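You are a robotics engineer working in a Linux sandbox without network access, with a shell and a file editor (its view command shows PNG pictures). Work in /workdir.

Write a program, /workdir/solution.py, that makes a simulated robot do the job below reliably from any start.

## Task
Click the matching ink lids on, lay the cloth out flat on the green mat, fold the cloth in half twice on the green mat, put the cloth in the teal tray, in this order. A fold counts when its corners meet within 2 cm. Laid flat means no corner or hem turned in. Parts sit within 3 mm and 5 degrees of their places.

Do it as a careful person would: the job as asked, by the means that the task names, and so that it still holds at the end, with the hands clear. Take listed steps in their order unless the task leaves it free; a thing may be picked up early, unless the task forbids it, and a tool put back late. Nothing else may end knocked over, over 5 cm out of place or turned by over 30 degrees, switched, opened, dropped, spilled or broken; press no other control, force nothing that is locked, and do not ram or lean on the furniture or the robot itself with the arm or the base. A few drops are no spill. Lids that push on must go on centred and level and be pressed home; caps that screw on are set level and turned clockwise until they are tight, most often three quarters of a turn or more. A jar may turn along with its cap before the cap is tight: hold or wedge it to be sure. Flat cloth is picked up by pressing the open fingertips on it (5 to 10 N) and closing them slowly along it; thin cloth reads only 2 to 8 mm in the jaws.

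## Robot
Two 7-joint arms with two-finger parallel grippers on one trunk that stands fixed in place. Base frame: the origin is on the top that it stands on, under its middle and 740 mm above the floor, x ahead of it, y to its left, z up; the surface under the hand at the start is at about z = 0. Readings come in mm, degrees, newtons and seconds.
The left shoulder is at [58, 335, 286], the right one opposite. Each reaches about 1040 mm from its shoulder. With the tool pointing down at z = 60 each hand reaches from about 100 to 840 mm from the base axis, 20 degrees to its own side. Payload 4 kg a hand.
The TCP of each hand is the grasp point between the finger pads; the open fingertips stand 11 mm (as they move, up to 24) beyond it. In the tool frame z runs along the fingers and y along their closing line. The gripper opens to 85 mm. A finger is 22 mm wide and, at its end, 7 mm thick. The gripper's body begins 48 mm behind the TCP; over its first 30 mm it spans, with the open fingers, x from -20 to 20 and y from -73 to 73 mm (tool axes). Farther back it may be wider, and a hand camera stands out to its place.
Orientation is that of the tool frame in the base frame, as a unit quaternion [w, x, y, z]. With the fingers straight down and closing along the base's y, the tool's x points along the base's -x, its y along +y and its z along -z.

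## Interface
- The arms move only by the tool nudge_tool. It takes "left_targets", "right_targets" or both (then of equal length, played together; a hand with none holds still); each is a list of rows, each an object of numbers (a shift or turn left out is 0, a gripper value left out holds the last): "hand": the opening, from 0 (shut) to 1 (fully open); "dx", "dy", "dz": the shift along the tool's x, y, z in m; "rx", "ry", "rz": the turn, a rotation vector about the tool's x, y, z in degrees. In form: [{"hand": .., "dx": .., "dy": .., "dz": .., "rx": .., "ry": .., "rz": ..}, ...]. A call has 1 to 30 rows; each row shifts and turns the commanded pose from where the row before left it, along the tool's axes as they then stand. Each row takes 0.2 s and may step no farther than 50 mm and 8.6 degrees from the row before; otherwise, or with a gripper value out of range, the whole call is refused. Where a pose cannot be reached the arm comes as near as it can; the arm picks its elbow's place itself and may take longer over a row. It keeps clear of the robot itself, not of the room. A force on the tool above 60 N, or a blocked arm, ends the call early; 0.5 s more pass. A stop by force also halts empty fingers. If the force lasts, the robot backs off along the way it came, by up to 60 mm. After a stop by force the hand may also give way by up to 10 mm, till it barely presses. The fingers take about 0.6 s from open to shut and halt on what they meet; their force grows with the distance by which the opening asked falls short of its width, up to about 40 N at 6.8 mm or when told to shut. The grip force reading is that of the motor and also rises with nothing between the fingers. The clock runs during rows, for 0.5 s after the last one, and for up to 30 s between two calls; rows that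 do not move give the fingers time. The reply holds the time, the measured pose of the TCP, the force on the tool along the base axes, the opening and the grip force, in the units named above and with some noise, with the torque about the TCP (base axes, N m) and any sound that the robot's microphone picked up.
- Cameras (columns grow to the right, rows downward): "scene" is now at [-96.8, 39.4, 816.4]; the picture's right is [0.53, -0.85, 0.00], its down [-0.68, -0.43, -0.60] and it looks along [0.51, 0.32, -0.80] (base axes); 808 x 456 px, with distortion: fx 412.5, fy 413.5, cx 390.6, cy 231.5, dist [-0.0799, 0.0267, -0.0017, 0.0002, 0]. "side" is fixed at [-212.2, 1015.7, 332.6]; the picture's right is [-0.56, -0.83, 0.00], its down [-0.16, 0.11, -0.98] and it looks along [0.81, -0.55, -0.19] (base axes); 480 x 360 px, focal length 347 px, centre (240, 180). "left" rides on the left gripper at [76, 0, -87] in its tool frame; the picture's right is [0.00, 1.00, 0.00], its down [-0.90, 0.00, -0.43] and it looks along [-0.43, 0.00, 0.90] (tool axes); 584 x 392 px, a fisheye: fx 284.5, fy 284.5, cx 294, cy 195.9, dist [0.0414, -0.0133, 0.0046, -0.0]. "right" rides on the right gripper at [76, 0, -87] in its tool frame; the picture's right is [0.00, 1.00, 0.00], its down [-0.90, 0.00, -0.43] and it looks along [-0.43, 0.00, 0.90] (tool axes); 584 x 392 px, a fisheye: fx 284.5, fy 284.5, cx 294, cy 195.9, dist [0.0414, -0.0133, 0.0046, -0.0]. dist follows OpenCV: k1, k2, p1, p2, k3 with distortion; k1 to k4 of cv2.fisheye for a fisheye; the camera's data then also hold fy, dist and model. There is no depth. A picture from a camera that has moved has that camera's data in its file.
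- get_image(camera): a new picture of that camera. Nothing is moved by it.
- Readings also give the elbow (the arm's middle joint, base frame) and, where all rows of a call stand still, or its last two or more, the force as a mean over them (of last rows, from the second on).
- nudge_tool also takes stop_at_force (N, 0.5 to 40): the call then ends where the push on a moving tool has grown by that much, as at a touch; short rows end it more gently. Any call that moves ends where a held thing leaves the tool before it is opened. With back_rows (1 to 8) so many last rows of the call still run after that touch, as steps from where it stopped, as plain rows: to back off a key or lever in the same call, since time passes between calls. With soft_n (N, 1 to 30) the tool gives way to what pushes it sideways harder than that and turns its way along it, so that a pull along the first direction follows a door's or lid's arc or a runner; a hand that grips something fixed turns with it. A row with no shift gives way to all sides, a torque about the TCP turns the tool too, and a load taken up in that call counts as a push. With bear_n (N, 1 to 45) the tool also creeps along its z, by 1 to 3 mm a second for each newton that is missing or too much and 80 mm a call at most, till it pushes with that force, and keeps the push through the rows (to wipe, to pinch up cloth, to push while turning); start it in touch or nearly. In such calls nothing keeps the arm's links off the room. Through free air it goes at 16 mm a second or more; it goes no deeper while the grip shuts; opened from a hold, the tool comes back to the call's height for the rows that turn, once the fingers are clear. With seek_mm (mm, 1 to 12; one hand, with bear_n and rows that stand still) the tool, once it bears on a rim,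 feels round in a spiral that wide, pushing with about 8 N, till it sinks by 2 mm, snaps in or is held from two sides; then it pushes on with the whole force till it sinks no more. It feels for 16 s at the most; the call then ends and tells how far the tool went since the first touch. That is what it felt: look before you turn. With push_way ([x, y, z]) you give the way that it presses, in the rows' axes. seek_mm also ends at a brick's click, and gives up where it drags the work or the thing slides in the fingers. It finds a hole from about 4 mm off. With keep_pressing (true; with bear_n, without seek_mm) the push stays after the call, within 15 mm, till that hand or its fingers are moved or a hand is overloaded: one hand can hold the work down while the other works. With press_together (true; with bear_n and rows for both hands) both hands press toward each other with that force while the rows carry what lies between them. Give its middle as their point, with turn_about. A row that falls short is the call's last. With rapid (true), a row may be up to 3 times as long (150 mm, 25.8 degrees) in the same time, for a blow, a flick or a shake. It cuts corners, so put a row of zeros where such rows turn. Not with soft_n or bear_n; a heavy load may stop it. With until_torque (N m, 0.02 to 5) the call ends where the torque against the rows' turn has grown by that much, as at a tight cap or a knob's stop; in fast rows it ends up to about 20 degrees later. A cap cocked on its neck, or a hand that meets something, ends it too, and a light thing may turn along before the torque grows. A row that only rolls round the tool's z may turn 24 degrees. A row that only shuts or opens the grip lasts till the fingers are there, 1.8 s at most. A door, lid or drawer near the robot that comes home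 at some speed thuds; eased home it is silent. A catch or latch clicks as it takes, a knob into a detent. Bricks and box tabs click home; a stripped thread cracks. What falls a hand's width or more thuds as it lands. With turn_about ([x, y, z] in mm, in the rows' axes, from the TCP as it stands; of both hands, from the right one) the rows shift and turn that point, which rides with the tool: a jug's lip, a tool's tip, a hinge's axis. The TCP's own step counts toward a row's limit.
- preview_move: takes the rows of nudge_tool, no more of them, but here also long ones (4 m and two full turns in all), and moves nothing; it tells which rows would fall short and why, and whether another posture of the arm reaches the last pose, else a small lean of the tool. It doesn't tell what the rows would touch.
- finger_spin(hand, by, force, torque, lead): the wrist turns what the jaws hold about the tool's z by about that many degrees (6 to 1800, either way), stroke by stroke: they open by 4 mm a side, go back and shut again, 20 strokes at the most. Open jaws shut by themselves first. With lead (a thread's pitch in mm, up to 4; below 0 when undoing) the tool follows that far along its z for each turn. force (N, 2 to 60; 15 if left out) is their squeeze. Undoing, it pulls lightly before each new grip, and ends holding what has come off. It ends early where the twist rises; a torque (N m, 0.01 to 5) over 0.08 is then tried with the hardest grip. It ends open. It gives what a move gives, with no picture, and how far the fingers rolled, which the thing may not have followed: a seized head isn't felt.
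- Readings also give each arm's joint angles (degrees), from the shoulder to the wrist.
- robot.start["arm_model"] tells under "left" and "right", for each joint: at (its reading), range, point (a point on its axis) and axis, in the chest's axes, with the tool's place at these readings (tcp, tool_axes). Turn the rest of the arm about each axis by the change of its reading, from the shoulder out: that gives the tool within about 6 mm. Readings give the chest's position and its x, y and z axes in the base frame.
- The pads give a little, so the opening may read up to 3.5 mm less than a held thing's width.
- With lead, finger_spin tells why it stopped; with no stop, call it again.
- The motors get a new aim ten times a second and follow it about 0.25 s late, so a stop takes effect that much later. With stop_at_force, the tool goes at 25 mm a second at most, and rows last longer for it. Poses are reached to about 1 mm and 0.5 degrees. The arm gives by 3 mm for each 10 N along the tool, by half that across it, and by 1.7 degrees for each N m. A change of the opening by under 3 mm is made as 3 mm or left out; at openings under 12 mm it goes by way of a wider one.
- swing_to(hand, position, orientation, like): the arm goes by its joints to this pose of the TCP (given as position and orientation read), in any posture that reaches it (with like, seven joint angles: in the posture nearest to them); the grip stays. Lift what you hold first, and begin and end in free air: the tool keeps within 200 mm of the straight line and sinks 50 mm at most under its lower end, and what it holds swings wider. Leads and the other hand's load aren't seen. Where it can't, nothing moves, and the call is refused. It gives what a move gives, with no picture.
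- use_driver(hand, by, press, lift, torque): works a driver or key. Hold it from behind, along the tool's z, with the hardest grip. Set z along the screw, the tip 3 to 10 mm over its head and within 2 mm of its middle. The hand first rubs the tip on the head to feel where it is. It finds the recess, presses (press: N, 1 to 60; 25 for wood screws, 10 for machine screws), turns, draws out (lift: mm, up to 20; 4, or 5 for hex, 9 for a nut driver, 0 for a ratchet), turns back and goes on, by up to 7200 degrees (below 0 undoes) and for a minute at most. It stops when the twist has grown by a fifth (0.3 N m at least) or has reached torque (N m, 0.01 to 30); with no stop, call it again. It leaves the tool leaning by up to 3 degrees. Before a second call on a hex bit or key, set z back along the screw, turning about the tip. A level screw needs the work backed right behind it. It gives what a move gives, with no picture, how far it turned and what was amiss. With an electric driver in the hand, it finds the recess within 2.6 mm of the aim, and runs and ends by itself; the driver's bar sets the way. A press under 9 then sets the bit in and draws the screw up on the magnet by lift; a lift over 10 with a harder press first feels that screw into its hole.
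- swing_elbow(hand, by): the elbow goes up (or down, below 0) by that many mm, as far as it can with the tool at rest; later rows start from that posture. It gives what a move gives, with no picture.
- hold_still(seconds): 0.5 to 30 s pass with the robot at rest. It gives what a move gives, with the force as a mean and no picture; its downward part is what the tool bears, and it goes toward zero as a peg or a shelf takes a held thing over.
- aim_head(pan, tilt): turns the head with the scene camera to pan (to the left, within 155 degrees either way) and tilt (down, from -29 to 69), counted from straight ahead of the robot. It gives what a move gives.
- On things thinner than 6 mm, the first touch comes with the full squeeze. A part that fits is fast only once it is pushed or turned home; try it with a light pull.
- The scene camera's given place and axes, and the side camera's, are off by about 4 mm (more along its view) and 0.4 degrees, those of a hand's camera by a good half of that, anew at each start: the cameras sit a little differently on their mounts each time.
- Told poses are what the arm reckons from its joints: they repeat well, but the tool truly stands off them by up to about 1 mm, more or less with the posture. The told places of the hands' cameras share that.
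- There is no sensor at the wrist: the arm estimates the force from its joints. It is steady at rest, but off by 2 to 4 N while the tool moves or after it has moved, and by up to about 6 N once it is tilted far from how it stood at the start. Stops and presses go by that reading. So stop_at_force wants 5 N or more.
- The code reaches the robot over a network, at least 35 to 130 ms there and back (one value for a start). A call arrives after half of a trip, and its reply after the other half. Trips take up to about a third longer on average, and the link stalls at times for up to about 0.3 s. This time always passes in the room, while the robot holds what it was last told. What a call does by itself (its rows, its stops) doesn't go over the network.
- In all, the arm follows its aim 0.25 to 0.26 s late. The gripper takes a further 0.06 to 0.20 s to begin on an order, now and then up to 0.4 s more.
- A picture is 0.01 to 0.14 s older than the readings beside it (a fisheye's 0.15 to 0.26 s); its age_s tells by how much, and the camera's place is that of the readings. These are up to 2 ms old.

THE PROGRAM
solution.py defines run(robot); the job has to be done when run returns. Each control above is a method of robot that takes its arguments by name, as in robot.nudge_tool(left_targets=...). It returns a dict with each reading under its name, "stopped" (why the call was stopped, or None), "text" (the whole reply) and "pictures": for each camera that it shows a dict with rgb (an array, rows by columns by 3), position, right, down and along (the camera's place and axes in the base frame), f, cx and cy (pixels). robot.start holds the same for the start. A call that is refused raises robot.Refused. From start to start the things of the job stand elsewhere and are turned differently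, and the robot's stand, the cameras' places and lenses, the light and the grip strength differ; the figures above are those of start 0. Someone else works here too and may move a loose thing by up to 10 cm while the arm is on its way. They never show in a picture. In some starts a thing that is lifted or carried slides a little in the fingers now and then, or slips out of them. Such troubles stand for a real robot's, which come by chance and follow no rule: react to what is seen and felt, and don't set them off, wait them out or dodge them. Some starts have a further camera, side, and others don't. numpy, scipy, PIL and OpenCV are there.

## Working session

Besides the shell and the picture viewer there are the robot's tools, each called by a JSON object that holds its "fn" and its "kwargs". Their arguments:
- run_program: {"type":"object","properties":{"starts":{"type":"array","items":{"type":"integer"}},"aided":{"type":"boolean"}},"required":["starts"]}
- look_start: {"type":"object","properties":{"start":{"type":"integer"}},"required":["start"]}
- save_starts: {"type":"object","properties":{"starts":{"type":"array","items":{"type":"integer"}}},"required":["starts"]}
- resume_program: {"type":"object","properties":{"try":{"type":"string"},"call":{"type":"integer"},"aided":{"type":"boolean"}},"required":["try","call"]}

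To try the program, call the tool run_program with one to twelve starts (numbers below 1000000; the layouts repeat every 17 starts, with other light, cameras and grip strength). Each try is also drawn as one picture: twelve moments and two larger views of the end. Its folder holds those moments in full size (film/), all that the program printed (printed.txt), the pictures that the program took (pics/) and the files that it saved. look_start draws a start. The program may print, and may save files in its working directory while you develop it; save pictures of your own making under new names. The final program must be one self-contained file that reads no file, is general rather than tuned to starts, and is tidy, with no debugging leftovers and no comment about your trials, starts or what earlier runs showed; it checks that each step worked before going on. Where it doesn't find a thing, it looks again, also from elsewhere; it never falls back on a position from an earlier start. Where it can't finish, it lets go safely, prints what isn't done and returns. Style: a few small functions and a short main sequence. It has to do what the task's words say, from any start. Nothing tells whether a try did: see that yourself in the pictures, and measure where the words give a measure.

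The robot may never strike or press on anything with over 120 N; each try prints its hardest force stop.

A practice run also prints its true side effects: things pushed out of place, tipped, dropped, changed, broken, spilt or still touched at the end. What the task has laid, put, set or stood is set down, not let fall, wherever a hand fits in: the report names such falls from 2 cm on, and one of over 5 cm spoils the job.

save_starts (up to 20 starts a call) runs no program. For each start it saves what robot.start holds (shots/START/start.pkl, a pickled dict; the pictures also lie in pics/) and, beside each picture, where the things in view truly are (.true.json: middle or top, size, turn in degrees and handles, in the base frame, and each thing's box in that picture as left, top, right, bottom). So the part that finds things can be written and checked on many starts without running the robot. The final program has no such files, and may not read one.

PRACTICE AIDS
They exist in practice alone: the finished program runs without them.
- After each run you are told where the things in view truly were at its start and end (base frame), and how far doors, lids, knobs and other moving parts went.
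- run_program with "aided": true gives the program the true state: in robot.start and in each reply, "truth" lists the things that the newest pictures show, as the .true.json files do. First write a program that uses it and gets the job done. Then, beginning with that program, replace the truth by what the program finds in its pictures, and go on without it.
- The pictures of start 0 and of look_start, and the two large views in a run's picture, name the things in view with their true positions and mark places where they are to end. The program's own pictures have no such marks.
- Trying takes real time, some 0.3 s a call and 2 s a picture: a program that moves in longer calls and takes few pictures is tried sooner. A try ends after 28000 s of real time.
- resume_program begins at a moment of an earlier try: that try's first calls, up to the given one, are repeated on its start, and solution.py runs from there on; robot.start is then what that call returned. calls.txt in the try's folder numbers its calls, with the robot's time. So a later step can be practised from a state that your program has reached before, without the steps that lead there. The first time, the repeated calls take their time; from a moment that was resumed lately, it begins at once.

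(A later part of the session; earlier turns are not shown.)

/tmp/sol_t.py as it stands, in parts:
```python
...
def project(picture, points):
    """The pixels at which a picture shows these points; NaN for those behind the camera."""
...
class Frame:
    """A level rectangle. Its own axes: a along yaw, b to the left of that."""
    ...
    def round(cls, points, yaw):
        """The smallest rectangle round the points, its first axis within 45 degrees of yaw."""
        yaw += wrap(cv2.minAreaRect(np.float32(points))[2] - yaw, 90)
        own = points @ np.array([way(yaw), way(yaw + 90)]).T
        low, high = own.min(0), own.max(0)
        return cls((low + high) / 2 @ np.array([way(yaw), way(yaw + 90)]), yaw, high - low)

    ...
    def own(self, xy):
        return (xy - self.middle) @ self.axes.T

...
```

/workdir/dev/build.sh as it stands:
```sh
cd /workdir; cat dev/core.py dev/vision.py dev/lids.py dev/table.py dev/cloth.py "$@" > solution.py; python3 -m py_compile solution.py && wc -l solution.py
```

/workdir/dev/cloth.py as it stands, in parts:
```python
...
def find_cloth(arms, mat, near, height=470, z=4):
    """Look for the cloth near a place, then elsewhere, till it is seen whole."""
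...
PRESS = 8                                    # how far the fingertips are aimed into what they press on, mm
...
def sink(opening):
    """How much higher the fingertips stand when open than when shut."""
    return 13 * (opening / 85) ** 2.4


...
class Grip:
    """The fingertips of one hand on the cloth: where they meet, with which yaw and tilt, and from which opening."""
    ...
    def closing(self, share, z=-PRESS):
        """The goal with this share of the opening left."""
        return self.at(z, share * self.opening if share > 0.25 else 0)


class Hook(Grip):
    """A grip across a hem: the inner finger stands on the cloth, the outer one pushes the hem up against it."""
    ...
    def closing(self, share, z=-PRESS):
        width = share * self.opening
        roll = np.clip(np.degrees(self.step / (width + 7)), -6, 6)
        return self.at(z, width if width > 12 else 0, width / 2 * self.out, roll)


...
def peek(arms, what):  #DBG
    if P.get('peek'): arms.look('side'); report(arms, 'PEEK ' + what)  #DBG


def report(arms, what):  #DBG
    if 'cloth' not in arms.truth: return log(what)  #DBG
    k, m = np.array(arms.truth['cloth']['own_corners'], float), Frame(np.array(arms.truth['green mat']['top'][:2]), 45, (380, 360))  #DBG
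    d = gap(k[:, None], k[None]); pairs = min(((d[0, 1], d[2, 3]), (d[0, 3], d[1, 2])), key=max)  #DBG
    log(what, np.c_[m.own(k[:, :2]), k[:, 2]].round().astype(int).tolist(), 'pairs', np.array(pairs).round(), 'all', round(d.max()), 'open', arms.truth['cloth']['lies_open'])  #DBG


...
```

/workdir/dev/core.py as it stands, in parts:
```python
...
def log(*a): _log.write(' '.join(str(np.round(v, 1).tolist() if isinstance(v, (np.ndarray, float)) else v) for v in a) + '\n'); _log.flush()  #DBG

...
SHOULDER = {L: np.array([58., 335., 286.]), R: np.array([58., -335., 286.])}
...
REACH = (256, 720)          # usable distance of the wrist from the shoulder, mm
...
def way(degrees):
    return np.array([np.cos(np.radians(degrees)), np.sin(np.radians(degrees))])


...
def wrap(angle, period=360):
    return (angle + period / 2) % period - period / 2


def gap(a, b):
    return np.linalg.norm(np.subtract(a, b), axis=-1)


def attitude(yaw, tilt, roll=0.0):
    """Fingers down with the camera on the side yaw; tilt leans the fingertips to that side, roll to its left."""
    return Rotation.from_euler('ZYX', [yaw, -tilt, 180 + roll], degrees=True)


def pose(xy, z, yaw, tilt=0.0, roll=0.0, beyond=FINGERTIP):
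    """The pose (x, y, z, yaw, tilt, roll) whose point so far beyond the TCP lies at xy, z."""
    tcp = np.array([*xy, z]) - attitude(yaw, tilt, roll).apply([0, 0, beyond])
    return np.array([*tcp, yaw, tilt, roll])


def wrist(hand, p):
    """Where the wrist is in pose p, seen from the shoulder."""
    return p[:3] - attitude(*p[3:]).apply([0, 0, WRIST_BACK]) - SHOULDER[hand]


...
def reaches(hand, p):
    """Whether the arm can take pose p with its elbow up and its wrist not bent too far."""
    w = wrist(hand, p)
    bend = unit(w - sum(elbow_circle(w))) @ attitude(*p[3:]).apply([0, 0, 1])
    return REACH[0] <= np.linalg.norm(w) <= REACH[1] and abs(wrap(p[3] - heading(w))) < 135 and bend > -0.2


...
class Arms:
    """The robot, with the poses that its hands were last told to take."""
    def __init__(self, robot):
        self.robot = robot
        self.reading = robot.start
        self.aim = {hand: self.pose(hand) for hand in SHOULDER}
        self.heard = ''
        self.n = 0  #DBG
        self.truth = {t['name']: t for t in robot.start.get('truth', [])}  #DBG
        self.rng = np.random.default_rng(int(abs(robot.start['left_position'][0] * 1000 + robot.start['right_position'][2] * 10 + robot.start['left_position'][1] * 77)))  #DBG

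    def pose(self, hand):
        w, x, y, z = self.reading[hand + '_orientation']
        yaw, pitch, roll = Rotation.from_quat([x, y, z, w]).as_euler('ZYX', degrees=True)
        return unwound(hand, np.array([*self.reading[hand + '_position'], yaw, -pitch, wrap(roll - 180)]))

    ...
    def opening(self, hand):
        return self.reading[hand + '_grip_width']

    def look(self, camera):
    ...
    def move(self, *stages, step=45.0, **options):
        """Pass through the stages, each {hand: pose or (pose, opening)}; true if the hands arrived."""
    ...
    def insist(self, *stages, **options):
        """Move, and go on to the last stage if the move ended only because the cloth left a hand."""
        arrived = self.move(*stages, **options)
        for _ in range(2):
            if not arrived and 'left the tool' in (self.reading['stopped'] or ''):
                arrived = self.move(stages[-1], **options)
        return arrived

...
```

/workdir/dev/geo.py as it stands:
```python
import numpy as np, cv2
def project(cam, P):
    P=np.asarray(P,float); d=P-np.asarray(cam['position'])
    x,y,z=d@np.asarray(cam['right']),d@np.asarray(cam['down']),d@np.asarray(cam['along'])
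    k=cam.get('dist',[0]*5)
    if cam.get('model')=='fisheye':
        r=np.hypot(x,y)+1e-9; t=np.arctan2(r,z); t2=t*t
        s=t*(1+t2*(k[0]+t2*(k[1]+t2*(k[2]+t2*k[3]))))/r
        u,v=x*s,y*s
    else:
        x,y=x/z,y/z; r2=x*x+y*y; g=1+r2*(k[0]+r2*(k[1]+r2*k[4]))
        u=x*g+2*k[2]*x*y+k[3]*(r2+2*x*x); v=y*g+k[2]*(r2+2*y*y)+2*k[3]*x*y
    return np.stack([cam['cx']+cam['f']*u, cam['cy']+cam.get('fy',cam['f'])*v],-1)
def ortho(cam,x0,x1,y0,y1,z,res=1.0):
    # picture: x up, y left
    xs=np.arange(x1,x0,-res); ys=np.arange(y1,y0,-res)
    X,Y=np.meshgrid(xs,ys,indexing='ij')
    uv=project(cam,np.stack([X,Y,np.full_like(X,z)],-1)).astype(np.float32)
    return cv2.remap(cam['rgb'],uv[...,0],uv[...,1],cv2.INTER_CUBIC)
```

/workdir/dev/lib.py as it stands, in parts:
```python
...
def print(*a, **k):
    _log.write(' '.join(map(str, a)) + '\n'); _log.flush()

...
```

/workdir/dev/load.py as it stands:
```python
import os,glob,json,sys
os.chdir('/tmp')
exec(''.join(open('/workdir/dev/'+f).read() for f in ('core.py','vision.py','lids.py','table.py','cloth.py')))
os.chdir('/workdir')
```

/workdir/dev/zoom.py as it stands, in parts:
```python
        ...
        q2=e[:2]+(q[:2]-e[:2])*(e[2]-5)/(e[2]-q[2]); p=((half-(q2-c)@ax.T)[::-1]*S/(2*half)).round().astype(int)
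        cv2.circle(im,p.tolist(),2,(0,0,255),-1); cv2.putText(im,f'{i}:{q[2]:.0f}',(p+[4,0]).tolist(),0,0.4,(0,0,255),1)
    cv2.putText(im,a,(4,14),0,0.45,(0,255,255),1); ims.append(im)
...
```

```bash
cd /workdir; python3 - <<'E'
import pickle,glob
f=sorted(glob.glob('runs/062*/look*'))[0]
p,t,r=pickle.load(open(f,'rb'))
for k,v in t.items(): print(k,v)
E
cat dev/padgeo.py; sed -n 1,233p dev/lids.py
```

```text
ink pad block {'name': 'ink pad block', 'centre': [417.0, 302.0, 13.0], 'size': [190.0, 56.0, 25.0], 'yaw': -133.0, 'tilt': 0, 'foot_top_z': [0.0, 25.0]}
red ink pad lid {'name': 'red ink pad lid', 'centre': [298.0, 323.0, 8.0], 'size': [39.0, 39.0, 16.0], 'yaw': 101.0, 'tilt': 0, 'foot_top_z': [0.0, 16.0]}
green ink pad lid {'name': 'green ink pad lid', 'centre': [417.0, 412.0, 8.0], 'size': [39.0, 39.0, 16.0], 'yaw': 107.0, 'tilt': 0, 'foot_top_z': [0.0, 16.0]}
blue ink pad lid {'name': 'blue ink pad lid', 'centre': [339.0, 392.0, 8.0], 'size': [39.0, 39.0, 16.0], 'yaw': -154.0, 'tilt': 0, 'foot_top_z': [0.0, 16.0]}
cloth {'name': 'cloth', 'centre': [620.0, 433.0, 5.0], 'corners': [[577.0, 585.0, 4.0], [466.0, 474.0, 3.0], [659.0, 288.0, 17.0], [766.0, 385.0, 7.0]], 'top_z': 32.0, 'own_corners': [[581.0, 582.0, 6.0], [763.0, 377.0, 9.0], [766.0, 385.0, 7.0], [577.0, 585.0, 4.0]], 'lies_open': 0.51}
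green mat {'name': 'green mat', 'top': [677.0, 500.0, 2.0], 'size': [380.0, 360.0], 'yaw': -135.0}
cloth tray {'name': 'cloth tray', 'top': [893.0, 745.0, 4.0], 'size': [204.0, 224.0], 'yaw': -135.0}
import sys,pickle,glob,numpy as np,cv2
sys.path.insert(0,'/workdir/dev')
from geo import *
way=lambda a: np.array([np.cos(np.radians(a)),np.sin(np.radians(a))])
rows=[]
for f in ['runs/009_start6/look005_left.pkl','runs/009_start6/look007_left.pkl','runs/009_start6/look009_left.pkl']:
    cam,T,_=pickle.load(open(f,'rb'))
    c=np.array(T['ink pad block']['centre'][:2]); y=T['ink pad block']['yaw']+180
    r=[]
    for z in (15,25):
        res=0.22
        A,B=np.meshgrid(np.arange(-100,100,res),np.arange(35,-35,-res))
        P=np.dstack([c+A[...,None]*way(y)+B[...,None]*way(y+90),np.full_like(A,z)])
        uv=project(cam,P).astype(np.float32)
        im=cv2.remap(cam['rgb'],uv[...,0],uv[...,1],cv2.INTER_CUBIC)[:,:,::-1].copy()
        for a in range(-100,100,10):
            x=int((a+100)/res); cv2.line(im,(x,0),(x,12),(0,0,0),1); cv2.putText(im,str(a),(x-10,25),0,0.35,(0,0,0),1)
        for bb in range(-30,31,10):
            x=int((35-bb)/res); cv2.line(im,(0,x),(12,x),(0,0,0),1)
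        r.append(im)
    rows.append(np.hstack(r))
cv2.imwrite('/tmp/a.png',np.vstack(rows))


# ---------------------------------------------------------------- the ink lids

COLOURS = ('red', 'green', 'blue')
LID = ((39, 0), (39, 16))                    # outlines as squares: side and height, mm
PAD = ((39, 10), (39, 17), (29, 25.5))
LID_ON_PAD = ((39, 10), (39, 33))
BLOCK = (190, 56)
PAD_PITCH = 65
PAD_RISE = 17                                # a seated lid is this much higher than a lying one


class Ink:
    """The places of the pads and of the loose lids, by colour."""

    def __init__(self, pads, lids):
        self.pads, self.lids = pads, lids
        first, last = max(combinations(pads.values(), 2), key=lambda ends: gap(*ends))
        self.middle, self.yaw = (first + last) / 2, heading(last - first)

    def from_block(self, points):
        """How far points lie outside the block, in mm; below 0 on it."""
        over = np.abs((points - self.middle) @ np.array([way(self.yaw), way(self.yaw + 90)]).T) - (95, 28)
        return over.max(-1)

    def room(self, points, colour):
        """How near the points come to the block or to a lid of another colour."""
        others = [gap(points, xy).min() - 24 for c, xy in self.lids.items() if c != colour]
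        return min([self.from_block(points).min(), *others])


def colour_spots(view, colour):
    """The middle of each patch of an ink colour, and how clearly it shows the dark rim of a pad."""
    lines = cv2.morphologyEx(np.log(view.rgb.max(2) + 4), cv2.MORPH_BLACKHAT, view.disc(11))
    patches = view.blobs(view.tidied(view.tidied(view.coloured(colour), 1, 3), 7, 13), 450, 4200)
    inner = lambda middle: gap(view.xy, middle) < 17
    middles = [view.xy[patch].mean(0) for patch in patches]
    return [(middle, np.percentile(lines[inner(middle)], 92)) for middle in middles]


def row_misfit(spots):
    """How far three spots are from being the row of pads, in mm."""
    first, middle, last = min(((a, b, c) for i in range(3) for a, b, c in [np.roll(spots, i, 0)]),
                              key=lambda r: gap((r[0] + r[2]) / 2, r[1]))
    return gap((first + last) / 2, middle) + abs(gap(first, last) - 2 * PAD_PITCH) / 2


def ink_things(picture, z=17):
    """The pads and lids that a picture shows, or None if it doesn't show the row of pads."""
    view = View(picture, (450, 350), 400, z, 1.5)
    spots = [colour_spots(view, colour) for colour in COLOURS]
    cost = lambda three: row_misfit([s[0] for s in three]) - 10 * min(sum(s[1] for s in three), 1)
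    pads = min(product(*spots), key=cost, default=None)
    if pads is None or row_misfit([s[0] for s in pads]) > 14:
        return None
    lids = {colour: min((s for s in found if s is not pad), key=lambda s: gap(s[0], pad[0]))[0]
            for colour, found, pad in zip(COLOURS, spots, pads) if len(found) > 1}
    return Ink({colour: pad[0] for colour, pad in zip(COLOURS, pads)}, lids)


def fit_square(picture, colour, near, shape):
    """Place and yaw of the thing of this colour and shape that a close picture shows near a place."""
    view = View(picture, near, 60, shape[-1][1], 1.0)
    patches = view.blobs(view.tidied(view.coloured(colour), 7, 9), 500, 4200)
    if not patches:
        return None
    patch = view.inside(view.xy[min(patches, key=lambda p: gap(view.xy[p].mean(0), near))]) > -0.5
    other = np.any([view.coloured(name) for name in HUES if name != colour], 0)
    votes = patch * 1.0 - (other & ~patch) - 0.15 * ~patch

    def cover(p):
        corners = [view.drawn(rectangle(p[:2], p[2], side, side), z) for side, z in shape]
        return np.clip(view.inside(np.vstack(corners)) / 1.5 + 0.5, 0, 1)

    loss = lambda p: -(cover(p) * votes).sum()
    start = min((np.r_[view.xy[patch].mean(0), yaw] for yaw in range(0, 90, 10)), key=loss)
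    best = optimize.minimize(loss, start, method='Nelder-Mead', options={
        'initial_simplex': start + np.vstack([np.zeros(3), np.diag([3, 3, 6])]), 'xatol': 0.1, 'fatol': 0.2}).x
    covered = cover(best) > 0.5
    fit_square.q = ((covered & patch).sum() / covered.sum(), (covered & patch).sum() / patch.sum(), view.seen[covered].mean())  #DBG
    log('   fit', colour, best, np.round(fit_square.q, 2).tolist())  #DBG
    whole = view.seen[covered].mean() > 0.97 and (covered & patch).sum() > 0.5 * covered.sum()
    return (best[:2], best[2]) if whole else None


def find_ink(arms, colour=None):
    """Look for the pads, and for the lid of a colour, from one place after another."""
    found = None
    for xy, z, yaw in (((450, 420), 260, 20), ((470, 300), 280, -10), ((400, 480), 230, 50)):
        arms.go(L, raised(arms.aim[L], 130), pose(xy, z, yaw))
        for camera in ('scene', L):
            ink = ink_things(arms.look(camera))
            log('   ink', ink and (np.round(list(ink.pads.values())).tolist(), {c: np.round(v).tolist() for c, v in ink.lids.items()}))  #DBG
            if ink and colour in (None, *ink.lids):
                return ink
            found = ink or found
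    if not found:
        raise Trouble('the ink pads cannot be found')
    return found


def raised(p, z):
    return np.array([*p[:2], max(p[2], z), *p[3:]])


def lid_pose(xy, rise, yaw, tilt):
    """The pose of a hand that holds a lid whose foot is at the height rise."""
    return pose(xy, rise + 10 + 11 * abs(np.sin(np.radians(tilt))), yaw, tilt, beyond=15)


def lid_grasp(ink, colour, xy, yaws):
    """The yaw at the lid, the yaw at its pad and the tilt for both: in reach, with room for the fingers."""
    options = []
    for yaw, pad_yaw in product(yaws, (ink.yaw, ink.yaw + 180)):
        fingers = np.vstack([rectangle(xy + side * way(yaw + 90), yaw, 22, 9) for side in (-31, 31)])
        tilt = next((t for t in range(0, -36, -1) if reaches(L, lid_pose(xy, 0, yaw, t))
                     and reaches(L, lid_pose(ink.pads[colour], PAD_RISE, pad_yaw, t))), None)
        if tilt is not None:
            tight = max(0, 5 - ink.room(fingers, colour))
            options.append((3 * tight - tilt + 0.05 * (abs(wrap(yaw - 20)) + abs(wrap(pad_yaw - 20))), yaw, pad_yaw, tilt))
    if not options:
        raise Trouble(f'the {colour} lid lies out of reach')
    return min(options)[1:]


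def close_look(arms, colour, shape, xy, yaw, tilt):
    """Hover short of a place and fit the square thing there, from a second spot if need be."""
    for back, aside in ((42, 0), (30, 20), (55, -20)):
        if not arms.go(L, lid_pose(xy - back * way(yaw) + aside * way(yaw + 90), 45, yaw, tilt)):
            raise Trouble(f'the hand was stopped near the {colour} lid or pad')
        found = fit_square(arms.look(L), colour, xy, shape)
        if found:
            return found
    raise Trouble(f'the {colour} lid or pad is no longer where it was')


def pick_lid(arms, ink, colour):
    """Take the lid by two sides; returns the yaw and tilt with which it goes on its pad."""
    xy = ink.lids.get(colour, ink.pads[colour])
    rise = 20 if ink.from_block(xy) < -5 else 0
    shape = [(side, z + rise) for side, z in LID]
    yaw, _, tilt = lid_grasp(ink, colour, xy, [heading(xy - SHOULDER[L][:2])])
    arms.go(L, (lid_pose(xy, 90, yaw, tilt), 52))
    for _ in range(4):
        seen, turn = close_look(arms, colour, shape, xy, yaw, tilt)
        better, pad_yaw, tilt = lid_grasp(ink, colour, seen, turn + 90 * np.arange(4))
        steady = gap(seen, xy) < 8 and abs(wrap(better - yaw)) < 8
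        xy, yaw = seen, better
        if steady:
            break
    arms.go(L, lid_pose(xy, rise + 24, yaw, tilt))
    if not arms.go(L, lid_pose(xy, rise, yaw, tilt), step=5, stop_at_force=9):
        arms.go(L, arms.aim[L] + [0, 0, 2, 0, 0, 0])
    arms.go(L, (arms.aim[L], 0))
    if not holds_lid(arms):
        raise Trouble(f'the {colour} lid was missed')
    return pad_yaw, tilt


def holds_lid(arms):
    return 35 < arms.opening(L) < 43


def carry_lid(arms, xy, yaw, tilt):
    """Carry the lid low, just clear of the other things."""
    above = lid_pose(xy, 45, yaw, tilt)
    arms.go(L, raised(arms.aim[L], above[2]), above, step=30)
    if not holds_lid(arms):
        raise Trouble('a lid slipped from the fingers')


def press_lid(arms, xy, yaw, tilt):
    """Lower the lid onto its pad, feel for the fit and press; true if it clicked home."""
    arms.go(L, lid_pose(xy, 38, yaw, tilt), lid_pose(xy, PAD_RISE + 13, yaw, tilt), step=15)
    arms.heard = ''
    arms.go(L, lid_pose(xy, PAD_RISE - 3, yaw, tilt), step=2, stop_at_force=6)
    downward = attitude(yaw, tilt).inv().apply([0, 0, -1]).tolist()
    entered = lambda: arms.pose(L)[2] < lid_pose(xy, PAD_RISE + 5, yaw, tilt)[2]
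    plain, seek = {}, {'seek_mm': 6}
    for manner in (plain, seek, plain) if entered() or 'snap' in arms.heard else (seek, plain):
        arms.nudge({L: [{}] * 8}, bear_n=20, push_way=downward, **manner)
        arms.ease(L)
        if 'snap' in arms.heard:
            return True
    return False


def set_lid_aside(arms, ink, colour, yaw, tilt):
    """Put the lid down on a free spot beside the block, where it settles level."""
    spots = [ink.middle + a * way(ink.yaw) + b * way(ink.yaw + 90) for a in (0, -50, 50) for b in (-75, 75)]
    spot = max(spots, key=lambda xy: (reaches(L, lid_pose(xy, 0, yaw, tilt)), wrap(heading(xy - ink.middle) - 45) > 0,
                                      ink.room(xy[None], colour)))
    carry_lid(arms, spot, yaw, tilt)
    arms.go(L, lid_pose(spot, 0, yaw, tilt), step=5, stop_at_force=6)


def put_lid_on(arms, colour):
    ink = find_ink(arms, colour)
    yaw, tilt = pick_lid(arms, ink, colour)
    pad = ink.pads[colour]
    try:
        for _ in range(2):
            carry_lid(arms, pad - 42 * way(yaw), yaw, tilt)
            pad, turn = close_look(arms, colour, PAD, pad, yaw, tilt)
            yaw += wrap(turn - yaw, 90)
            if holds_lid(arms) and press_lid(arms, pad, yaw, tilt):
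                return
        raise Trouble(f'the {colour} lid did not click')
    except Trouble:
        if holds_lid(arms):
            set_lid_aside(arms, ink, colour, yaw, tilt)
        raise


def let_go_of_lid(arms):
    arms.go(L, (arms.aim[L], 54))
    arms.go(L, raised(arms.aim[L], 100))


def put_lids_on(arms):
    for colour in COLOURS:
        for tries_left in range(5, -1, -1):
            try:
                put_lid_on(arms, colour)
                break
            except Trouble as trouble:
                log('TROUBLE', trouble)  #DBG
                if not tries_left:
                    raise
            finally:
                let_go_of_lid(arms)
    return find_ink(arms)
```

```bash
cd /workdir; cat > dev/tv.py <<'E'
# python3 dev/tv.py SIZE half z run_start:look:a:b ... : top view in the mat's axes with a 10 mm grid (a up, b left)
import sys,pickle,numpy as np,cv2,glob
sys.path.insert(0,'/workdir/dev'); from geo import project
S,half,z=int(sys.argv[1]),float(sys.argv[2]),float(sys.argv[3]); ims=[]
ax=np.array([[1,1],[-1,1]])/2**.5
for spec in sys.argv[4:]:
    r,n,*ab=spec.split(':'); f=glob.glob(f'/workdir/runs/{r}*/look{int(n):03d}_*.pkl')[0]
    pic,truth,rd=pickle.load(open(f,'rb')); m=np.array(truth['green mat']['top'][:2]); cs=np.array(truth['cloth']['own_corners'],float)
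    c=np.array(ab,float) if ab else (np.array(rd['left_position'][:2])-m)@ax.T
    t=np.linspace(half,-half,S); A,B=np.meshgrid(t+c[0],t+c[1],indexing='ij')
    xy=m+A[...,None]*ax[0]+B[...,None]*ax[1]; uv=project(pic,np.dstack([xy,np.full(A.shape,z)]).reshape(-1,3)).reshape(S,S,2).astype('f')
    im=cv2.remap(pic['rgb'][:,:,::-1].copy(),uv[...,0],uv[...,1],cv2.INTER_CUBIC).astype(float)
    im=(255*np.clip(im/np.percentile(im,99.5),0,1)**1.6).astype(np.uint8)
    px=lambda v,i:int((half-(v-c[i]))*S/(2*half)); st=10 if half<70 else 20
    for v in range(-400,400,st):
        cv2.line(im,(0,px(v,0)),(8,px(v,0)),(0,255,255),1); cv2.putText(im,str(v),(10,px(v,0)+4),0,0.35,(0,255,255),1)
        cv2.line(im,(px(v,1),S-8),(px(v,1),S),(0,255,255),1); cv2.putText(im,str(v),(px(v,1)-10,S-10),0,0.33,(0,255,255),1)
    e=np.array(pic['position'])
    for i,q in enumerate(cs):
        o=(e[:2]+(q[:2]-e[:2])*(e[2]-z)/(e[2]-q[2])-m)@ax.T; p=[px(o[1],1),px(o[0],0)]
        cv2.circle(im,p,2,(0,0,255),-1); cv2.putText(im,f'{i}:{q[2]:.0f}',(p[0]+4,p[1]),0,0.4,(0,0,255),1)
    cv2.putText(im,spec,(50,14),0,0.45,(0,255,255),1); ims.append(im)
n=min(len(ims),1800//S); ims+=[ims[0]*0]*(-len(ims)%n)
cv2.imwrite('/tmp/a.png',np.vstack([np.hstack(ims[i:i+n]) for i in range(0,len(ims),n)]))
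E
ls runs/061_start8/look*; python3 dev/tv.py 500 50 3 062:4 062:21; cp /tmp/a.png /tmp/b.png; grep -n "picture\|STAGE" runs/061_start8/log.txt | cut -c1-60
```

```text
runs/061_start8/look001_scene.pkl
runs/061_start8/look005_left.pkl
runs/061_start8/look008_side.pkl
runs/061_start8/look010_side.pkl
runs/061_start8/look014_left.pkl
runs/061_start8/look018_left.pkl
runs/061_start8/look020_side.pkl
runs/061_start8/look022_side.pkl
runs/061_start8/look023_left.pkl
runs/061_start8/look025_side.pkl
runs/061_start8/look026_left.pkl
runs/061_start8/look029_left.pkl
runs/061_start8/look031_side.pkl
runs/061_start8/look032_left.pkl
runs/061_start8/look034_left.pkl
runs/061_start8/look036_left.pkl
runs/061_start8/look037_side.pkl
1:[1] picture scene [[863.0, 468.0, 3.0], [673.0, 279.0, 7.0
2:STAGE [[109, -154, 3], [-159, -153, 7], [-165, 159, 3], [1
10:[5] picture left [[857.0, 488.0, 3.0], [662.0, 292.0, 6.0
15:[8] picture side [[599.0, 594.0, 12.0], [780.0, 392.0, 39
18:[10] picture side [[580.0, 583.0, 6.0], [763.0, 377.0, 10
23:[14] picture left [[581.0, 582.0, 6.0], [763.0, 377.0, 9.
25:STAGE STRIP [[-10, 126, 6], [-26, -148, 9], [-18, -144, 7
33:[18] picture left [[580.0, 577.0, 6.0], [737.0, 407.0, 8.
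37:[20] picture side [[733.0, 463.0, 23.0], [724.0, 416.0, 2
40:[22] picture side [[744.0, 449.0, 3.0], [599.0, 542.0, 92
42:[23] picture left [[744.0, 449.0, 3.0], [599.0, 542.0, 92
45:[25] picture side [[744.0, 449.0, 3.0], [709.0, 463.0, 17
47:[26] picture left [[744.0, 449.0, 3.0], [709.0, 463.0, 17
50:[29] picture left [[749.0, 446.0, 3.0], [728.0, 445.0, 18
52:[31] picture side [[749.0, 446.0, 3.0], [725.0, 447.0, 17
54:[32] picture left [[749.0, 446.0, 3.0], [725.0, 447.0, 17
56:[34] picture left [[750.0, 446.0, 3.0], [734.0, 442.0, 15
58:[36] picture left [[750.0, 446.0, 3.0], [734.0, 442.0, 15
60:STAGE PACKET [[13, -90, 3], [-1, -81, 15], [9, -64, 9], [
61:[37] picture side [[750.0, 446.0, 3.0], [734.0, 442.0, 15
```

View /tmp/b.png

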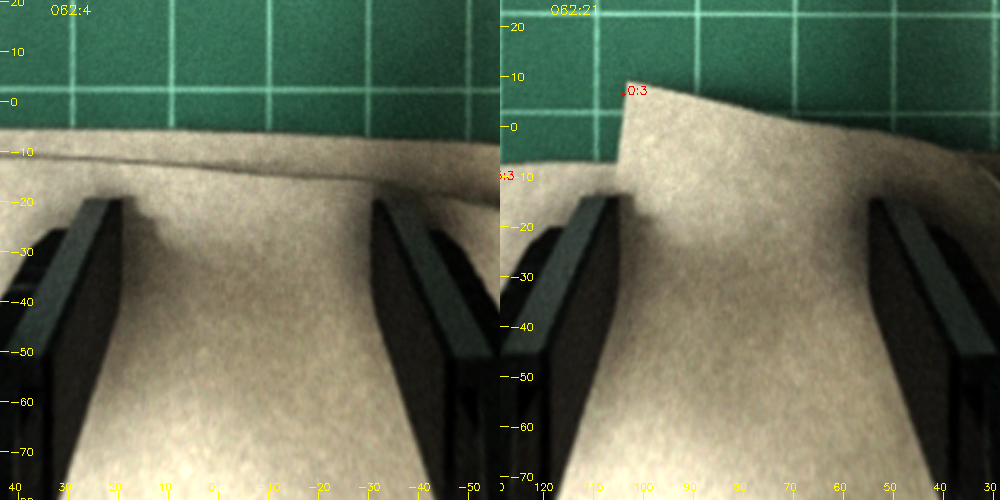

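```bash
cd /workdir; cat > dev/y6.py <<'E'


P = dict(peek=True)
def held(xy, z, yaw, tilt, lean, opening=0):
    """Fingertips at xy, their lowest corner at z; the tool tilted, then leant about the level line along yaw."""
    turn = Rotation.from_rotvec(np.r_[way(yaw), 0] * -lean, degrees=True) * attitude(yaw, tilt)
    low = np.abs(turn.as_matrix()[2, :2]) @ (11, opening / 2 + 6)
    turned, pitch, roll = turn.as_euler('ZYX', degrees=True)
    return pose(xy, z + low - sink(opening), turned, -pitch, wrap(roll - 180)), opening

def lift_and_lay(arms, mat, grips, half, side):
    span, drop = gap(grips[0].xy, grips[1].xy), half - 25
    tilts = {R: 20, L: min(grips[1].tilt, 0)}
    def at(a, z, turn=90, opening=0, lean=0):
        goals = {}
        for hand, s in ((R, -1), (L, 1)):
            xy = mat.at(a, side) + s * span / 2 * way(mat.yaw + turn)
            for more in range(lean, 70):
                goals[hand] = held(xy, z, mat.yaw + turn, tilts[hand] if turn > 45 or hand == L else 35, more * (turn > 45), opening)
                if np.linalg.norm(wrist(hand, goals[hand][0])) <= REACH[1]: break
        return goals
    end = -178 + 25
    arms.insist({g.hand: g.at(35) for g in grips}, step=15); arms.look(L); peek(arms, 'low')
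    arms.insist({g.hand: g.at(drop + 35) for g in grips}, step=25); arms.look(L); peek(arms, 'up')
    arms.insist(at(-80, drop + 35, 30), at(-60, drop + 35, 60), at(end + drop + 22, drop + 25), step=30)
    peek(arms, 'hang')
    arms.insist(at(end + drop + 15, drop + 8), at(end + drop - 25, drop - 10), at(end + 45, 50, lean=30), at(end + 10, 16, lean=45), at(end, 8, lean=45), step=16)
    peek(arms, 'down')
    arms.insist(at(end, 8, opening=20, lean=45))
    arms.insist(at(end - 22, 30, opening=20, lean=45), at(end - 22, 120, opening=20, lean=30), step=15)

def run(robot):
    global PRESS
    arms = Arms(robot); arms.look('scene')
    mat = Frame(np.array(arms.truth['green mat']['top'][:2]), 45, (380, 360))
    report(arms, 'STAGE')
    grips = [Grip(R, mat.at(-152, -8), 45, 0, 50, 4), Grip(L, mat.at(-20.5, -8), 47, -18, 50, 6)]
    log('NOTE', grips[0].tilt, grips[1].tilt)
    at = lambda share, z=-PRESS: {g.hand: g.closing(share, z) for g in grips}
    arms.move(at(1, 110), at(1, 50)); arms.move(at(1, 14), at(1), step=25); arms.look(L); arms.look(R)
    log('NOTE', [arms.reading[g.hand + '_force'] for g in grips])
    arms.insist(*map(at, (0.9, 0.8, 0.7, 0.6, 0.5))); arms.look(L)
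    arms.insist(*map(at, (0.4, 0.3, 0.2, 0.1, 0))); arms.look(L); log('GRIP', arms.opening(R), arms.opening(L))
    lift_and_lay(arms, mat, grips, 137, -30)
    packet = find_cloth(arms, mat, mat.at(-100, 0), 330, 8)
    report(arms, 'STAGE PACKET'); arms.look('side')
E
bash dev/build.sh dev/y6.py; python3 - <<'E'
exec(open('/workdir/dev/load.py').read())
exec(open('/workdir/dev/y6.py').read())
mat=Frame(np.array([677.,500]),45,(380,360))
for l in (0,45):
    p=held(mat.at(-150,30),8,135,-18,l)[0]; print(p, mat.own((wrist(L,p)+SHOULDER[L])[:2]), np.linalg.norm(wrist(L,p)))
    p=held(mat.at(-150,-100),8,135,20,l)[0]; print(p, mat.own((wrist(R,p)+SHOULDER[R])[:2]), np.linalg.norm(wrist(R,p)))
print(Grip(L, mat.at(-20.5, -8), 47, -18, 50, 6).tilt, Grip(R, mat.at(-152, -8), 45, 0, 50, 4).tilt)
E
```

```text
1104 solution.py
[544.47658709 420.39137855  34.22454333 135.         -18.
   0.        ] [-150.          133.21167612] 447.9334384464342
[647.44893524 317.4190304   34.31484448 135.          20.
   0.        ] [-150.         -214.23472787] 881.1753173475447
[533.0639089  408.97870036  30.78619311 122.06068156 -12.62141648
 -46.4369994 ] [-374.614503    133.21167612] 264.14317146439333
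[636.17262379 306.14271895  30.85004566 149.43275504  13.99544536
 -46.78082111] [-371.93065015 -214.23472787] 660.909532448102
-18.0 31.0
```

{"fn": "resume_program", "kwargs": {"try": "061_start8", "call": 57, "aided": true}}

```text
start 8: the program ran to its end; ended at 190 s after 26 calls; force stops 0; side effects: none; picture: runs/063_start8/film.png
truly, at the start (base frame, mm): ink pad block middle [417.0, 302.0, 13.0], turned -133.0 degrees; red ink pad lid middle [298.0, 323.0, 8.0], turned 101.0 degrees; green ink pad lid middle [417.0, 412.0, 8.0], turned 107.0 degrees; blue ink pad lid middle [339.0, 392.0, 8.0], turned -154.0 degrees; cloth middle [592.0, 162.0, 18.0], its own corners [[632.0, 98.0, 1.0], [537.0, 74.0, 1.0], [471.0, 209.0, 1.0], [685.0, 295.0, 20.0]], 32% lying open; green mat top [677.0, 500.0, 2.0], turned -135.0 degrees; cloth tray top [893.0, 745.0, 4.0], turned -135.0 degrees
truly, at the end (base frame, mm): ink pad block middle [417.0, 302.0, 13.0], turned -133.0 degrees; red ink pad lid middle [298.0, 323.0, 8.0], turned 101.0 degrees; green ink pad lid middle [417.0, 412.0, 8.0], turned 107.0 degrees; blue ink pad lid middle [339.0, 392.0, 8.0], turned -154.0 degrees; cloth middle [675.0, 393.0, 20.0], its own corners [[632.0, 395.0, 3.0], [711.0, 408.0, 3.0], [677.0, 424.0, 4.0], [651.0, 387.0, 3.0]], 20% lying open; green mat top [677.0, 500.0, 2.0], turned -135.0 degrees; cloth tray top [893.0, 745.0, 4.0], turned -135.0 degrees
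```

```bash
cd /workdir; python3 dev/seq.py 300 063
```

```text
STAGE [[-10,126,6],[-26,-148,9],[-18,-144,7],[-11,131,4]] pairs [5.0,9.0] all 279 open 0.5
NOTE 31.0 -18.0
NOTE [[0.6,-3.6,8.0],[-0.1,0.0,11.3]]
GRIP 2.3 5.1
[10] t=1 ['stopped in row 3 (left hand): the held thing left the tool; the commanded pose is now the measured one']

   resync right [-0.7, -1.1, -3.6, 0.3, -0.2, -0.0]
   resync left [-1.1, -0.5, -1.8, -0.2, -0.3, -0.2]
PEEK low [[-13,105,6],[-25,-133,9],[-16,-129,8],[-16,114,4]] pairs [10.0,10.0] all 247 open 0.4
PEEK up [[-87,32,4],[-94,-49,3],[-82,-47,3],[-95,31,3]] pairs [8.0,12.0] all 81 open 0.1
PEEK hang [[-102,-47,3],[-43,-91,3],[-62,-41,3],[-99,-61,3]] pairs [14.0,54.0] all 74 open 0.2
PEEK down [[-106,-42,3],[-41,-89,3],[-54,-54,5],[-98,-61,3]] pairs [20.0,38.0] all 80 open 0.2
STAGE PACKET [[-106,-42,3],[-41,-89,3],[-54,-54,4],[-98,-62,3]] pairs [21.0,38.0] all 80 open 0.2
```

View /tmp/a.png

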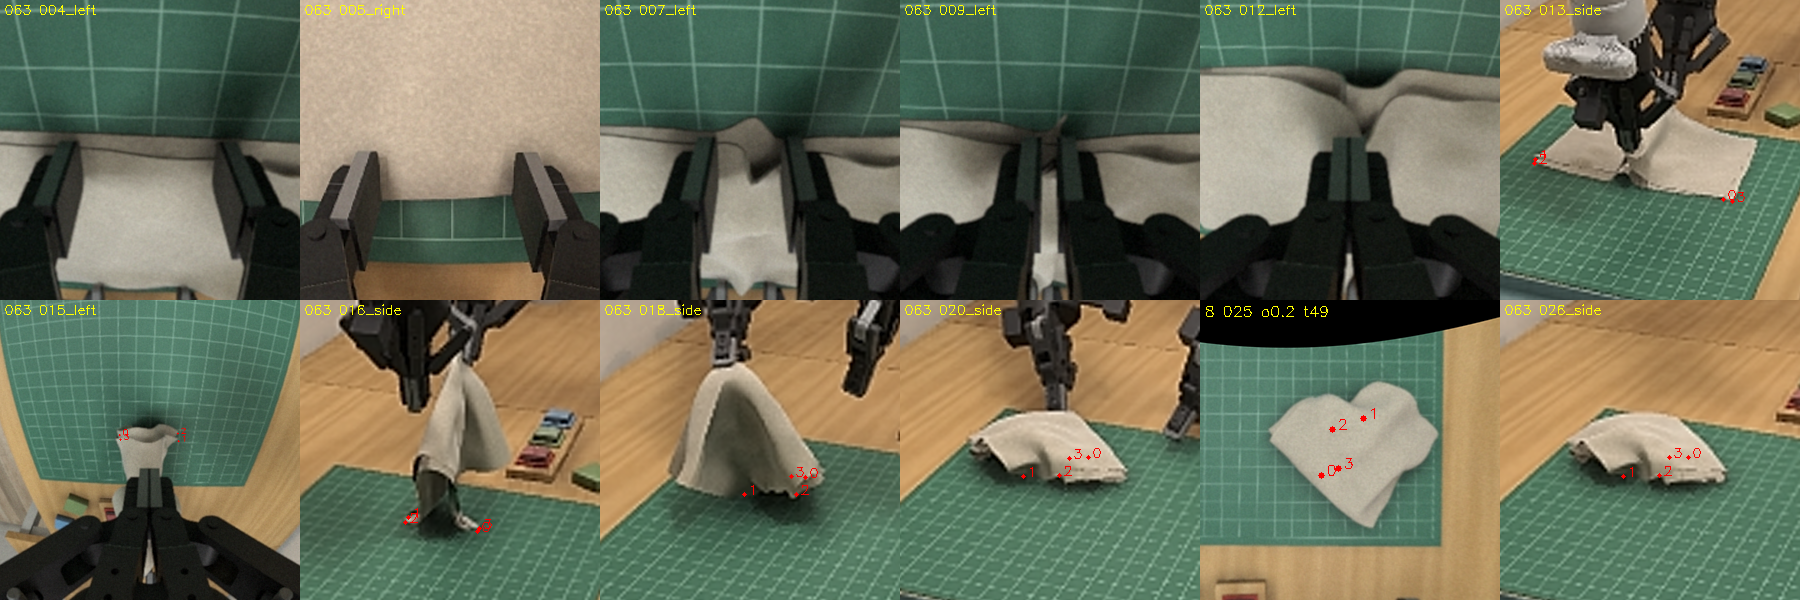

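```bash
cd /workdir; cut -c1-330 runs/063_start8/log.txt | sed -n 3,24p; python3 - <<'E'
import pickle,cv2,numpy as np
ims=[]
for n in (4,7,9,12):
    pic,t,r=pickle.load(open(f'runs/063_start8/look{n:03d}_left.pkl','rb'))
    im=pic['rgb'][160:300,224:364,::-1].astype(float); im=(255*np.clip(im/np.percentile(im,99.5),0,1)**0.8).astype(np.uint8)
    ims.append(cv2.resize(im,(450,450),interpolation=cv2.INTER_CUBIC))
cv2.imwrite('/tmp/a.png',np.hstack(ims))
E
```

```text
NOTE 31.0 -18.0
[2] t=149.2 r n=17 p=[564.3, 376.1, 74.2, 45.1, 31.9, -0.1] F=[0.3, -2.8, 0.6] w=49.9 gf=0.0 l n=17 p=[672.0, 484.3, 78.4, 46.9, -17.2, 0.3] F=[-1.8, 1.3, 0.8] w=49.9 gf=0.1 
[3] t=150.3 r n=3 p=[566.4, 377.9, 26.0, 45.1, 31.4, 0.0] F=[0.6, -3.6, 8.0] w=50.3 gf=1.8 l n=3 p=[673.9, 484.5, 26.9, 46.7, -17.8, -0.1] F=[-0.1, 0.0, 11.3] w=50.3 gf=1.1 
[4] picture left [[581.0, 582.0, 6.0], [763.0, 377.0, 9.0], [766.0, 385.0, 7.0], [577.0, 585.0, 4.0]] 0.5 33.0
[5] picture right [[581.0, 582.0, 6.0], [763.0, 377.0, 9.0], [766.0, 385.0, 7.0], [577.0, 585.0, 4.0]] 0.5 33.0
NOTE [[0.6, -3.6, 8.0], [-0.1, 0.0, 11.3]]
[6] t=158.2 r n=5 p=[568.5, 377.4, 28.5, 45.1, 31.3, -0.3] F=[2.1, -5.2, 8.1] w=24.6 gf=1.2 l n=5 p=[674.5, 485.2, 29.6, 46.6, -17.8, -0.4] F=[-0.6, 2.9, 9.4] w=24.2 gf=0.1 
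[7] picture left [[594.0, 577.0, 6.0], [762.0, 389.0, 9.0], [764.0, 399.0, 8.0], [586.0, 581.0, 3.0]] 0.5 22.0
[8] t=164.8 r n=5 p=[565.2, 380.6, 28.4, 45.2, 31.7, 0.3] F=[2.0, -0.5, 5.7] w=2.3 gf=44.7 l n=5 p=[673.3, 485.5, 29.9, 46.9, -18.0, 0.3] F=[-1.5, 2.6, 10.4] w=5.1 gf=4.4 
[9] picture left [[600.0, 572.0, 6.0], [758.0, 392.0, 9.0], [761.0, 402.0, 6.0], [592.0, 576.0, 3.0]] 0.4 25.0
GRIP 2.3 5.1
[10] t=166.2 r n=3 p=[565.5, 376.8, 61.6, 45.3, 31.8, -0.0] F=[1.0, -1.3, -0.2] w=2.3 gf=44.6 l n=3 p=[672.1, 484.8, 65.4, 46.8, -18.3, -0.2] F=[-0.6, 1.7, 1.6] w=0.0 gf=35.6 ['stopped in row 3 (left hand): the held thing left the tool; the commanded pose is now the measured one']
   resync right [-0.7, -1.1, -3.6, 0.3, -0.2, -0.0]
   resync left [-1.1, -0.5, -1.8, -0.2, -0.3, -0.2]
[11] t=167.1 r n=1 p=[566.5, 377.4, 65.5, 45.3, 31.8, -0.0] F=[0.4, -1.6, -0.7] w=2.3 gf=45.1 l n=1 p=[673.4, 485.0, 67.4, 47.0, -18.1, 0.3] F=[0.0, 0.8, 2.7] w=0.0 gf=35.8 
[12] picture left [[594.0, 565.0, 6.0], [753.0, 388.0, 9.0], [757.0, 397.0, 8.0], [585.0, 569.0, 4.0]] 0.4 59.0
[13] picture side [[594.0, 565.0, 6.0], [753.0, 388.0, 9.0], [757.0, 397.0, 8.0], [585.0, 569.0, 4.0]] 0.4 59.0
PEEK low [[-13, 105, 6], [-25, -133, 9], [-16, -129, 8], [-16, 114, 4]] pairs [10.0, 10.0] all 247 open 0.4
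[14] t=169.5 r n=5 p=[565.2, 378.2, 178.1, 44.7, 34.0, 0.2] F=[0.5, -1.9, -0.8] w=2.3 gf=44.5 l n=5 p=[671.2, 483.1, 179.4, 47.1, -12.0, 0.3] F=[0.8, 0.6, 1.3] w=0.0 gf=36.4 
[15] picture left [[593.0, 461.0, 4.0], [645.0, 399.0, 3.0], [652.0, 409.0, 3.0], [588.0, 455.0, 3.0]] 0.1 172.0
[16] picture side [[593.0, 461.0, 4.0], [645.0, 399.0, 3.0], [652.0, 409.0, 3.0], [588.0, 455.0, 3.0]] 0.1 172.0
PEEK up [[-87, 32, 4], [-94, -49, 3], [-82, -47, 3], [-95, 31, 3]] pairs [8.0, 12.0] all 81 open 0.1
```

View /tmp/a.png

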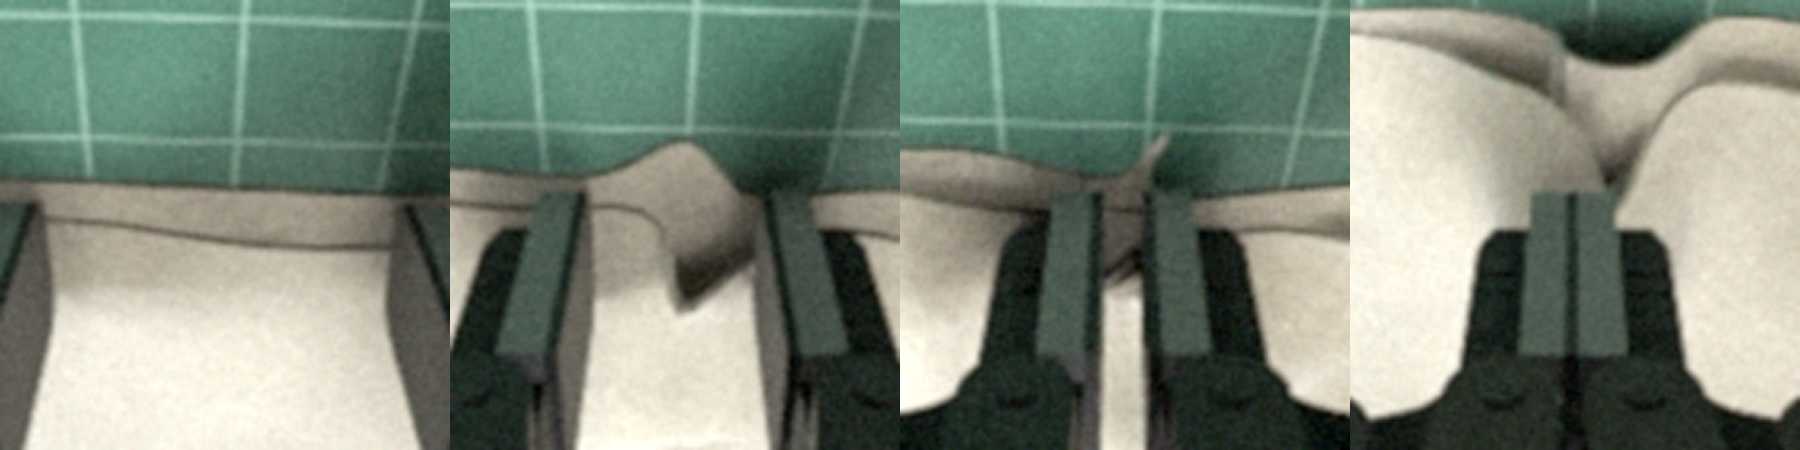

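```bash
cd /workdir; cat > dev/y6.py <<'E'


P = dict(peek=True, bite=30, splay=-40, layers=1.2)
def held(xy, z, bar, own, splay, lean, opening=0):
    """Fingertips at xy, their lowest corner at z; the tool tilted along the bar, then leant about it."""
    turn = Rotation.from_rotvec(np.r_[way(bar), 0] * -lean, degrees=True) * attitude(bar, splay) * Rotation.from_euler('z', -own, degrees=True)
    low = np.abs(turn.as_matrix()[2, :2]) @ (11, opening / 2 + 6)
    turned, pitch, roll = turn.as_euler('ZYX', degrees=True)
    return pose(xy, z + low - sink(opening), turned, -pitch, wrap(roll - 180)), opening

def lift_and_lay(arms, mat, grips, half, side):
    span, drop = gap(grips[0].xy, grips[1].xy), half - 25
    def at(a, z, turn=90, opening=0, lean=0):
        goals = {}
        for g, s in zip(grips, (-1, 1)):
            extra = 18 * turn / 90 * (g.hand == L)
            xy = mat.at(a, side) + (s * span / 2 + extra) * way(mat.yaw + turn)
            splay = P['splay'] * turn / 90 if g.hand == L else 20 if turn > 45 else 35
            for more in range(lean, 70):
                goals[g.hand] = held(xy, z, mat.yaw + turn, round(wrap(g.yaw - mat.yaw) / 90) * 90, splay, more * (turn > 45), opening)
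                if np.linalg.norm(wrist(g.hand, goals[g.hand][0])) <= REACH[1]: break
        return goals
    end = -178 + 25
    arms.insist({g.hand: g.at(35) for g in grips}, step=15); arms.look(L); peek(arms, 'low')
    arms.insist({g.hand: g.at(drop + 45) for g in grips}, step=25); arms.look(L); peek(arms, 'up')
    arms.insist(at(-80, drop + 45, 30), at(-60, drop + 45, 60), at(end + drop + 22, drop + 35), step=30)
    peek(arms, 'hang'); arms.look(L)
    arms.insist(at(end + drop + 15, drop + 8), at(end + drop - 25, drop - 10), at(end + 45, 50, lean=20), at(end + 10, 16, lean=30), at(end, 8, lean=30), step=16)
    peek(arms, 'down')
    arms.insist(at(end, 8, opening=20, lean=30))
    arms.insist(at(end - 22, 30, opening=20, lean=30), at(end - 22, 120, opening=20, lean=30), step=15)

def run(robot):
    global PRESS
    arms = Arms(robot); arms.look('scene')
    mat = Frame(np.array(arms.truth['green mat']['top'][:2]), 45, (380, 360))
    report(arms, 'STAGE')
    grips = [Grip(R, mat.at(-152, -8), 45, 0, 50, 4), Hook(L, mat.at(-8, -8), way(47), -43, P['bite'] + 4, P['layers'])]
    log('NOTE', grips[0].tilt, grips[1].tilt)
    at = lambda share, z=-PRESS: {g.hand: g.closing(share, z) for g in grips}
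    arms.move(at(1, 110), at(1, 50)); arms.move(at(1, 14), at(1), step=25); arms.look(L)
    log('NOTE', [arms.reading[g.hand + '_force'] for g in grips])
    arms.insist(*map(at, (0.9, 0.8, 0.7, 0.6, 0.5))); arms.look(L)
    arms.insist(*map(at, (0.4, 0.3, 0.2, 0.1, 0, 0))); arms.look(L); log('GRIP', arms.opening(R), arms.opening(L))
    lift_and_lay(arms, mat, grips, 137, -50)
    packet = find_cloth(arms, mat, mat.at(-100, 0), 330, 8)
    report(arms, 'STAGE PACKET'); arms.look('side')
E
bash dev/build.sh dev/y6.py; python3 - <<'E'
exec(open('/workdir/dev/load.py').read())
exec(open('/workdir/dev/y6.py').read())
mat=Frame(np.array([677.,500]),45,(380,360))
for a,z,l in ((-20,150,0),(-100,50,20),(-153,8,30)):
    p=held(mat.at(a,25),z,135,-90,-40,l)[0]; print(p, mat.own((wrist(L,p)+SHOULDER[L])[:2]), np.linalg.norm(wrist(L,p)), reaches(L,p))
E
```

```text
1105 solution.py
[634.27172738 514.44400137 172.24179229  45.          -0.
 -40.        ] [-20.         239.69106164] 554.5034928479905 True
[573.25685281 453.4291268   74.66266967  45.          20.
 -40.        ] [-187.5088785   239.69106164] 375.95662884238095 True
[533.72642284 413.89869683  32.76195715  45.          30.
 -40.        ] [-280.929422    239.69106164] 289.2230421461233 True
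```

{"fn": "resume_program", "kwargs": {"try": "061_start8", "call": 57, "aided": true}}

```text
start 8: the program ran to its end; ended at 176 s after 25 calls; force stops 0; side effects: none; picture: runs/064_start8/film.png
truly, at the start (base frame, mm): ink pad block middle [417.0, 302.0, 13.0], turned -133.0 degrees; red ink pad lid middle [298.0, 323.0, 8.0], turned 101.0 degrees; green ink pad lid middle [417.0, 412.0, 8.0], turned 107.0 degrees; blue ink pad lid middle [339.0, 392.0, 8.0], turned -154.0 degrees; cloth middle [592.0, 162.0, 18.0], its own corners [[632.0, 98.0, 1.0], [537.0, 74.0, 1.0], [471.0, 209.0, 1.0], [685.0, 295.0, 20.0]], 32% lying open; green mat top [677.0, 500.0, 2.0], turned -135.0 degrees; cloth tray top [893.0, 745.0, 4.0], turned -135.0 degrees
truly, at the end (base frame, mm): ink pad block middle [417.0, 302.0, 13.0], turned -133.0 degrees; red ink pad lid middle [298.0, 323.0, 8.0], turned 101.0 degrees; green ink pad lid middle [417.0, 412.0, 8.0], turned 107.0 degrees; blue ink pad lid middle [339.0, 392.0, 8.0], turned -154.0 degrees; cloth middle [633.0, 403.0, 9.0], its own corners [[584.0, 466.0, 3.0], [615.0, 498.0, 7.0], [604.0, 496.0, 7.0], [662.0, 458.0, 3.0]], 28% lying open; green mat top [677.0, 500.0, 2.0], turned -135.0 degrees; cloth tray top [893.0, 745.0, 4.0], turned -135.0 degrees
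```

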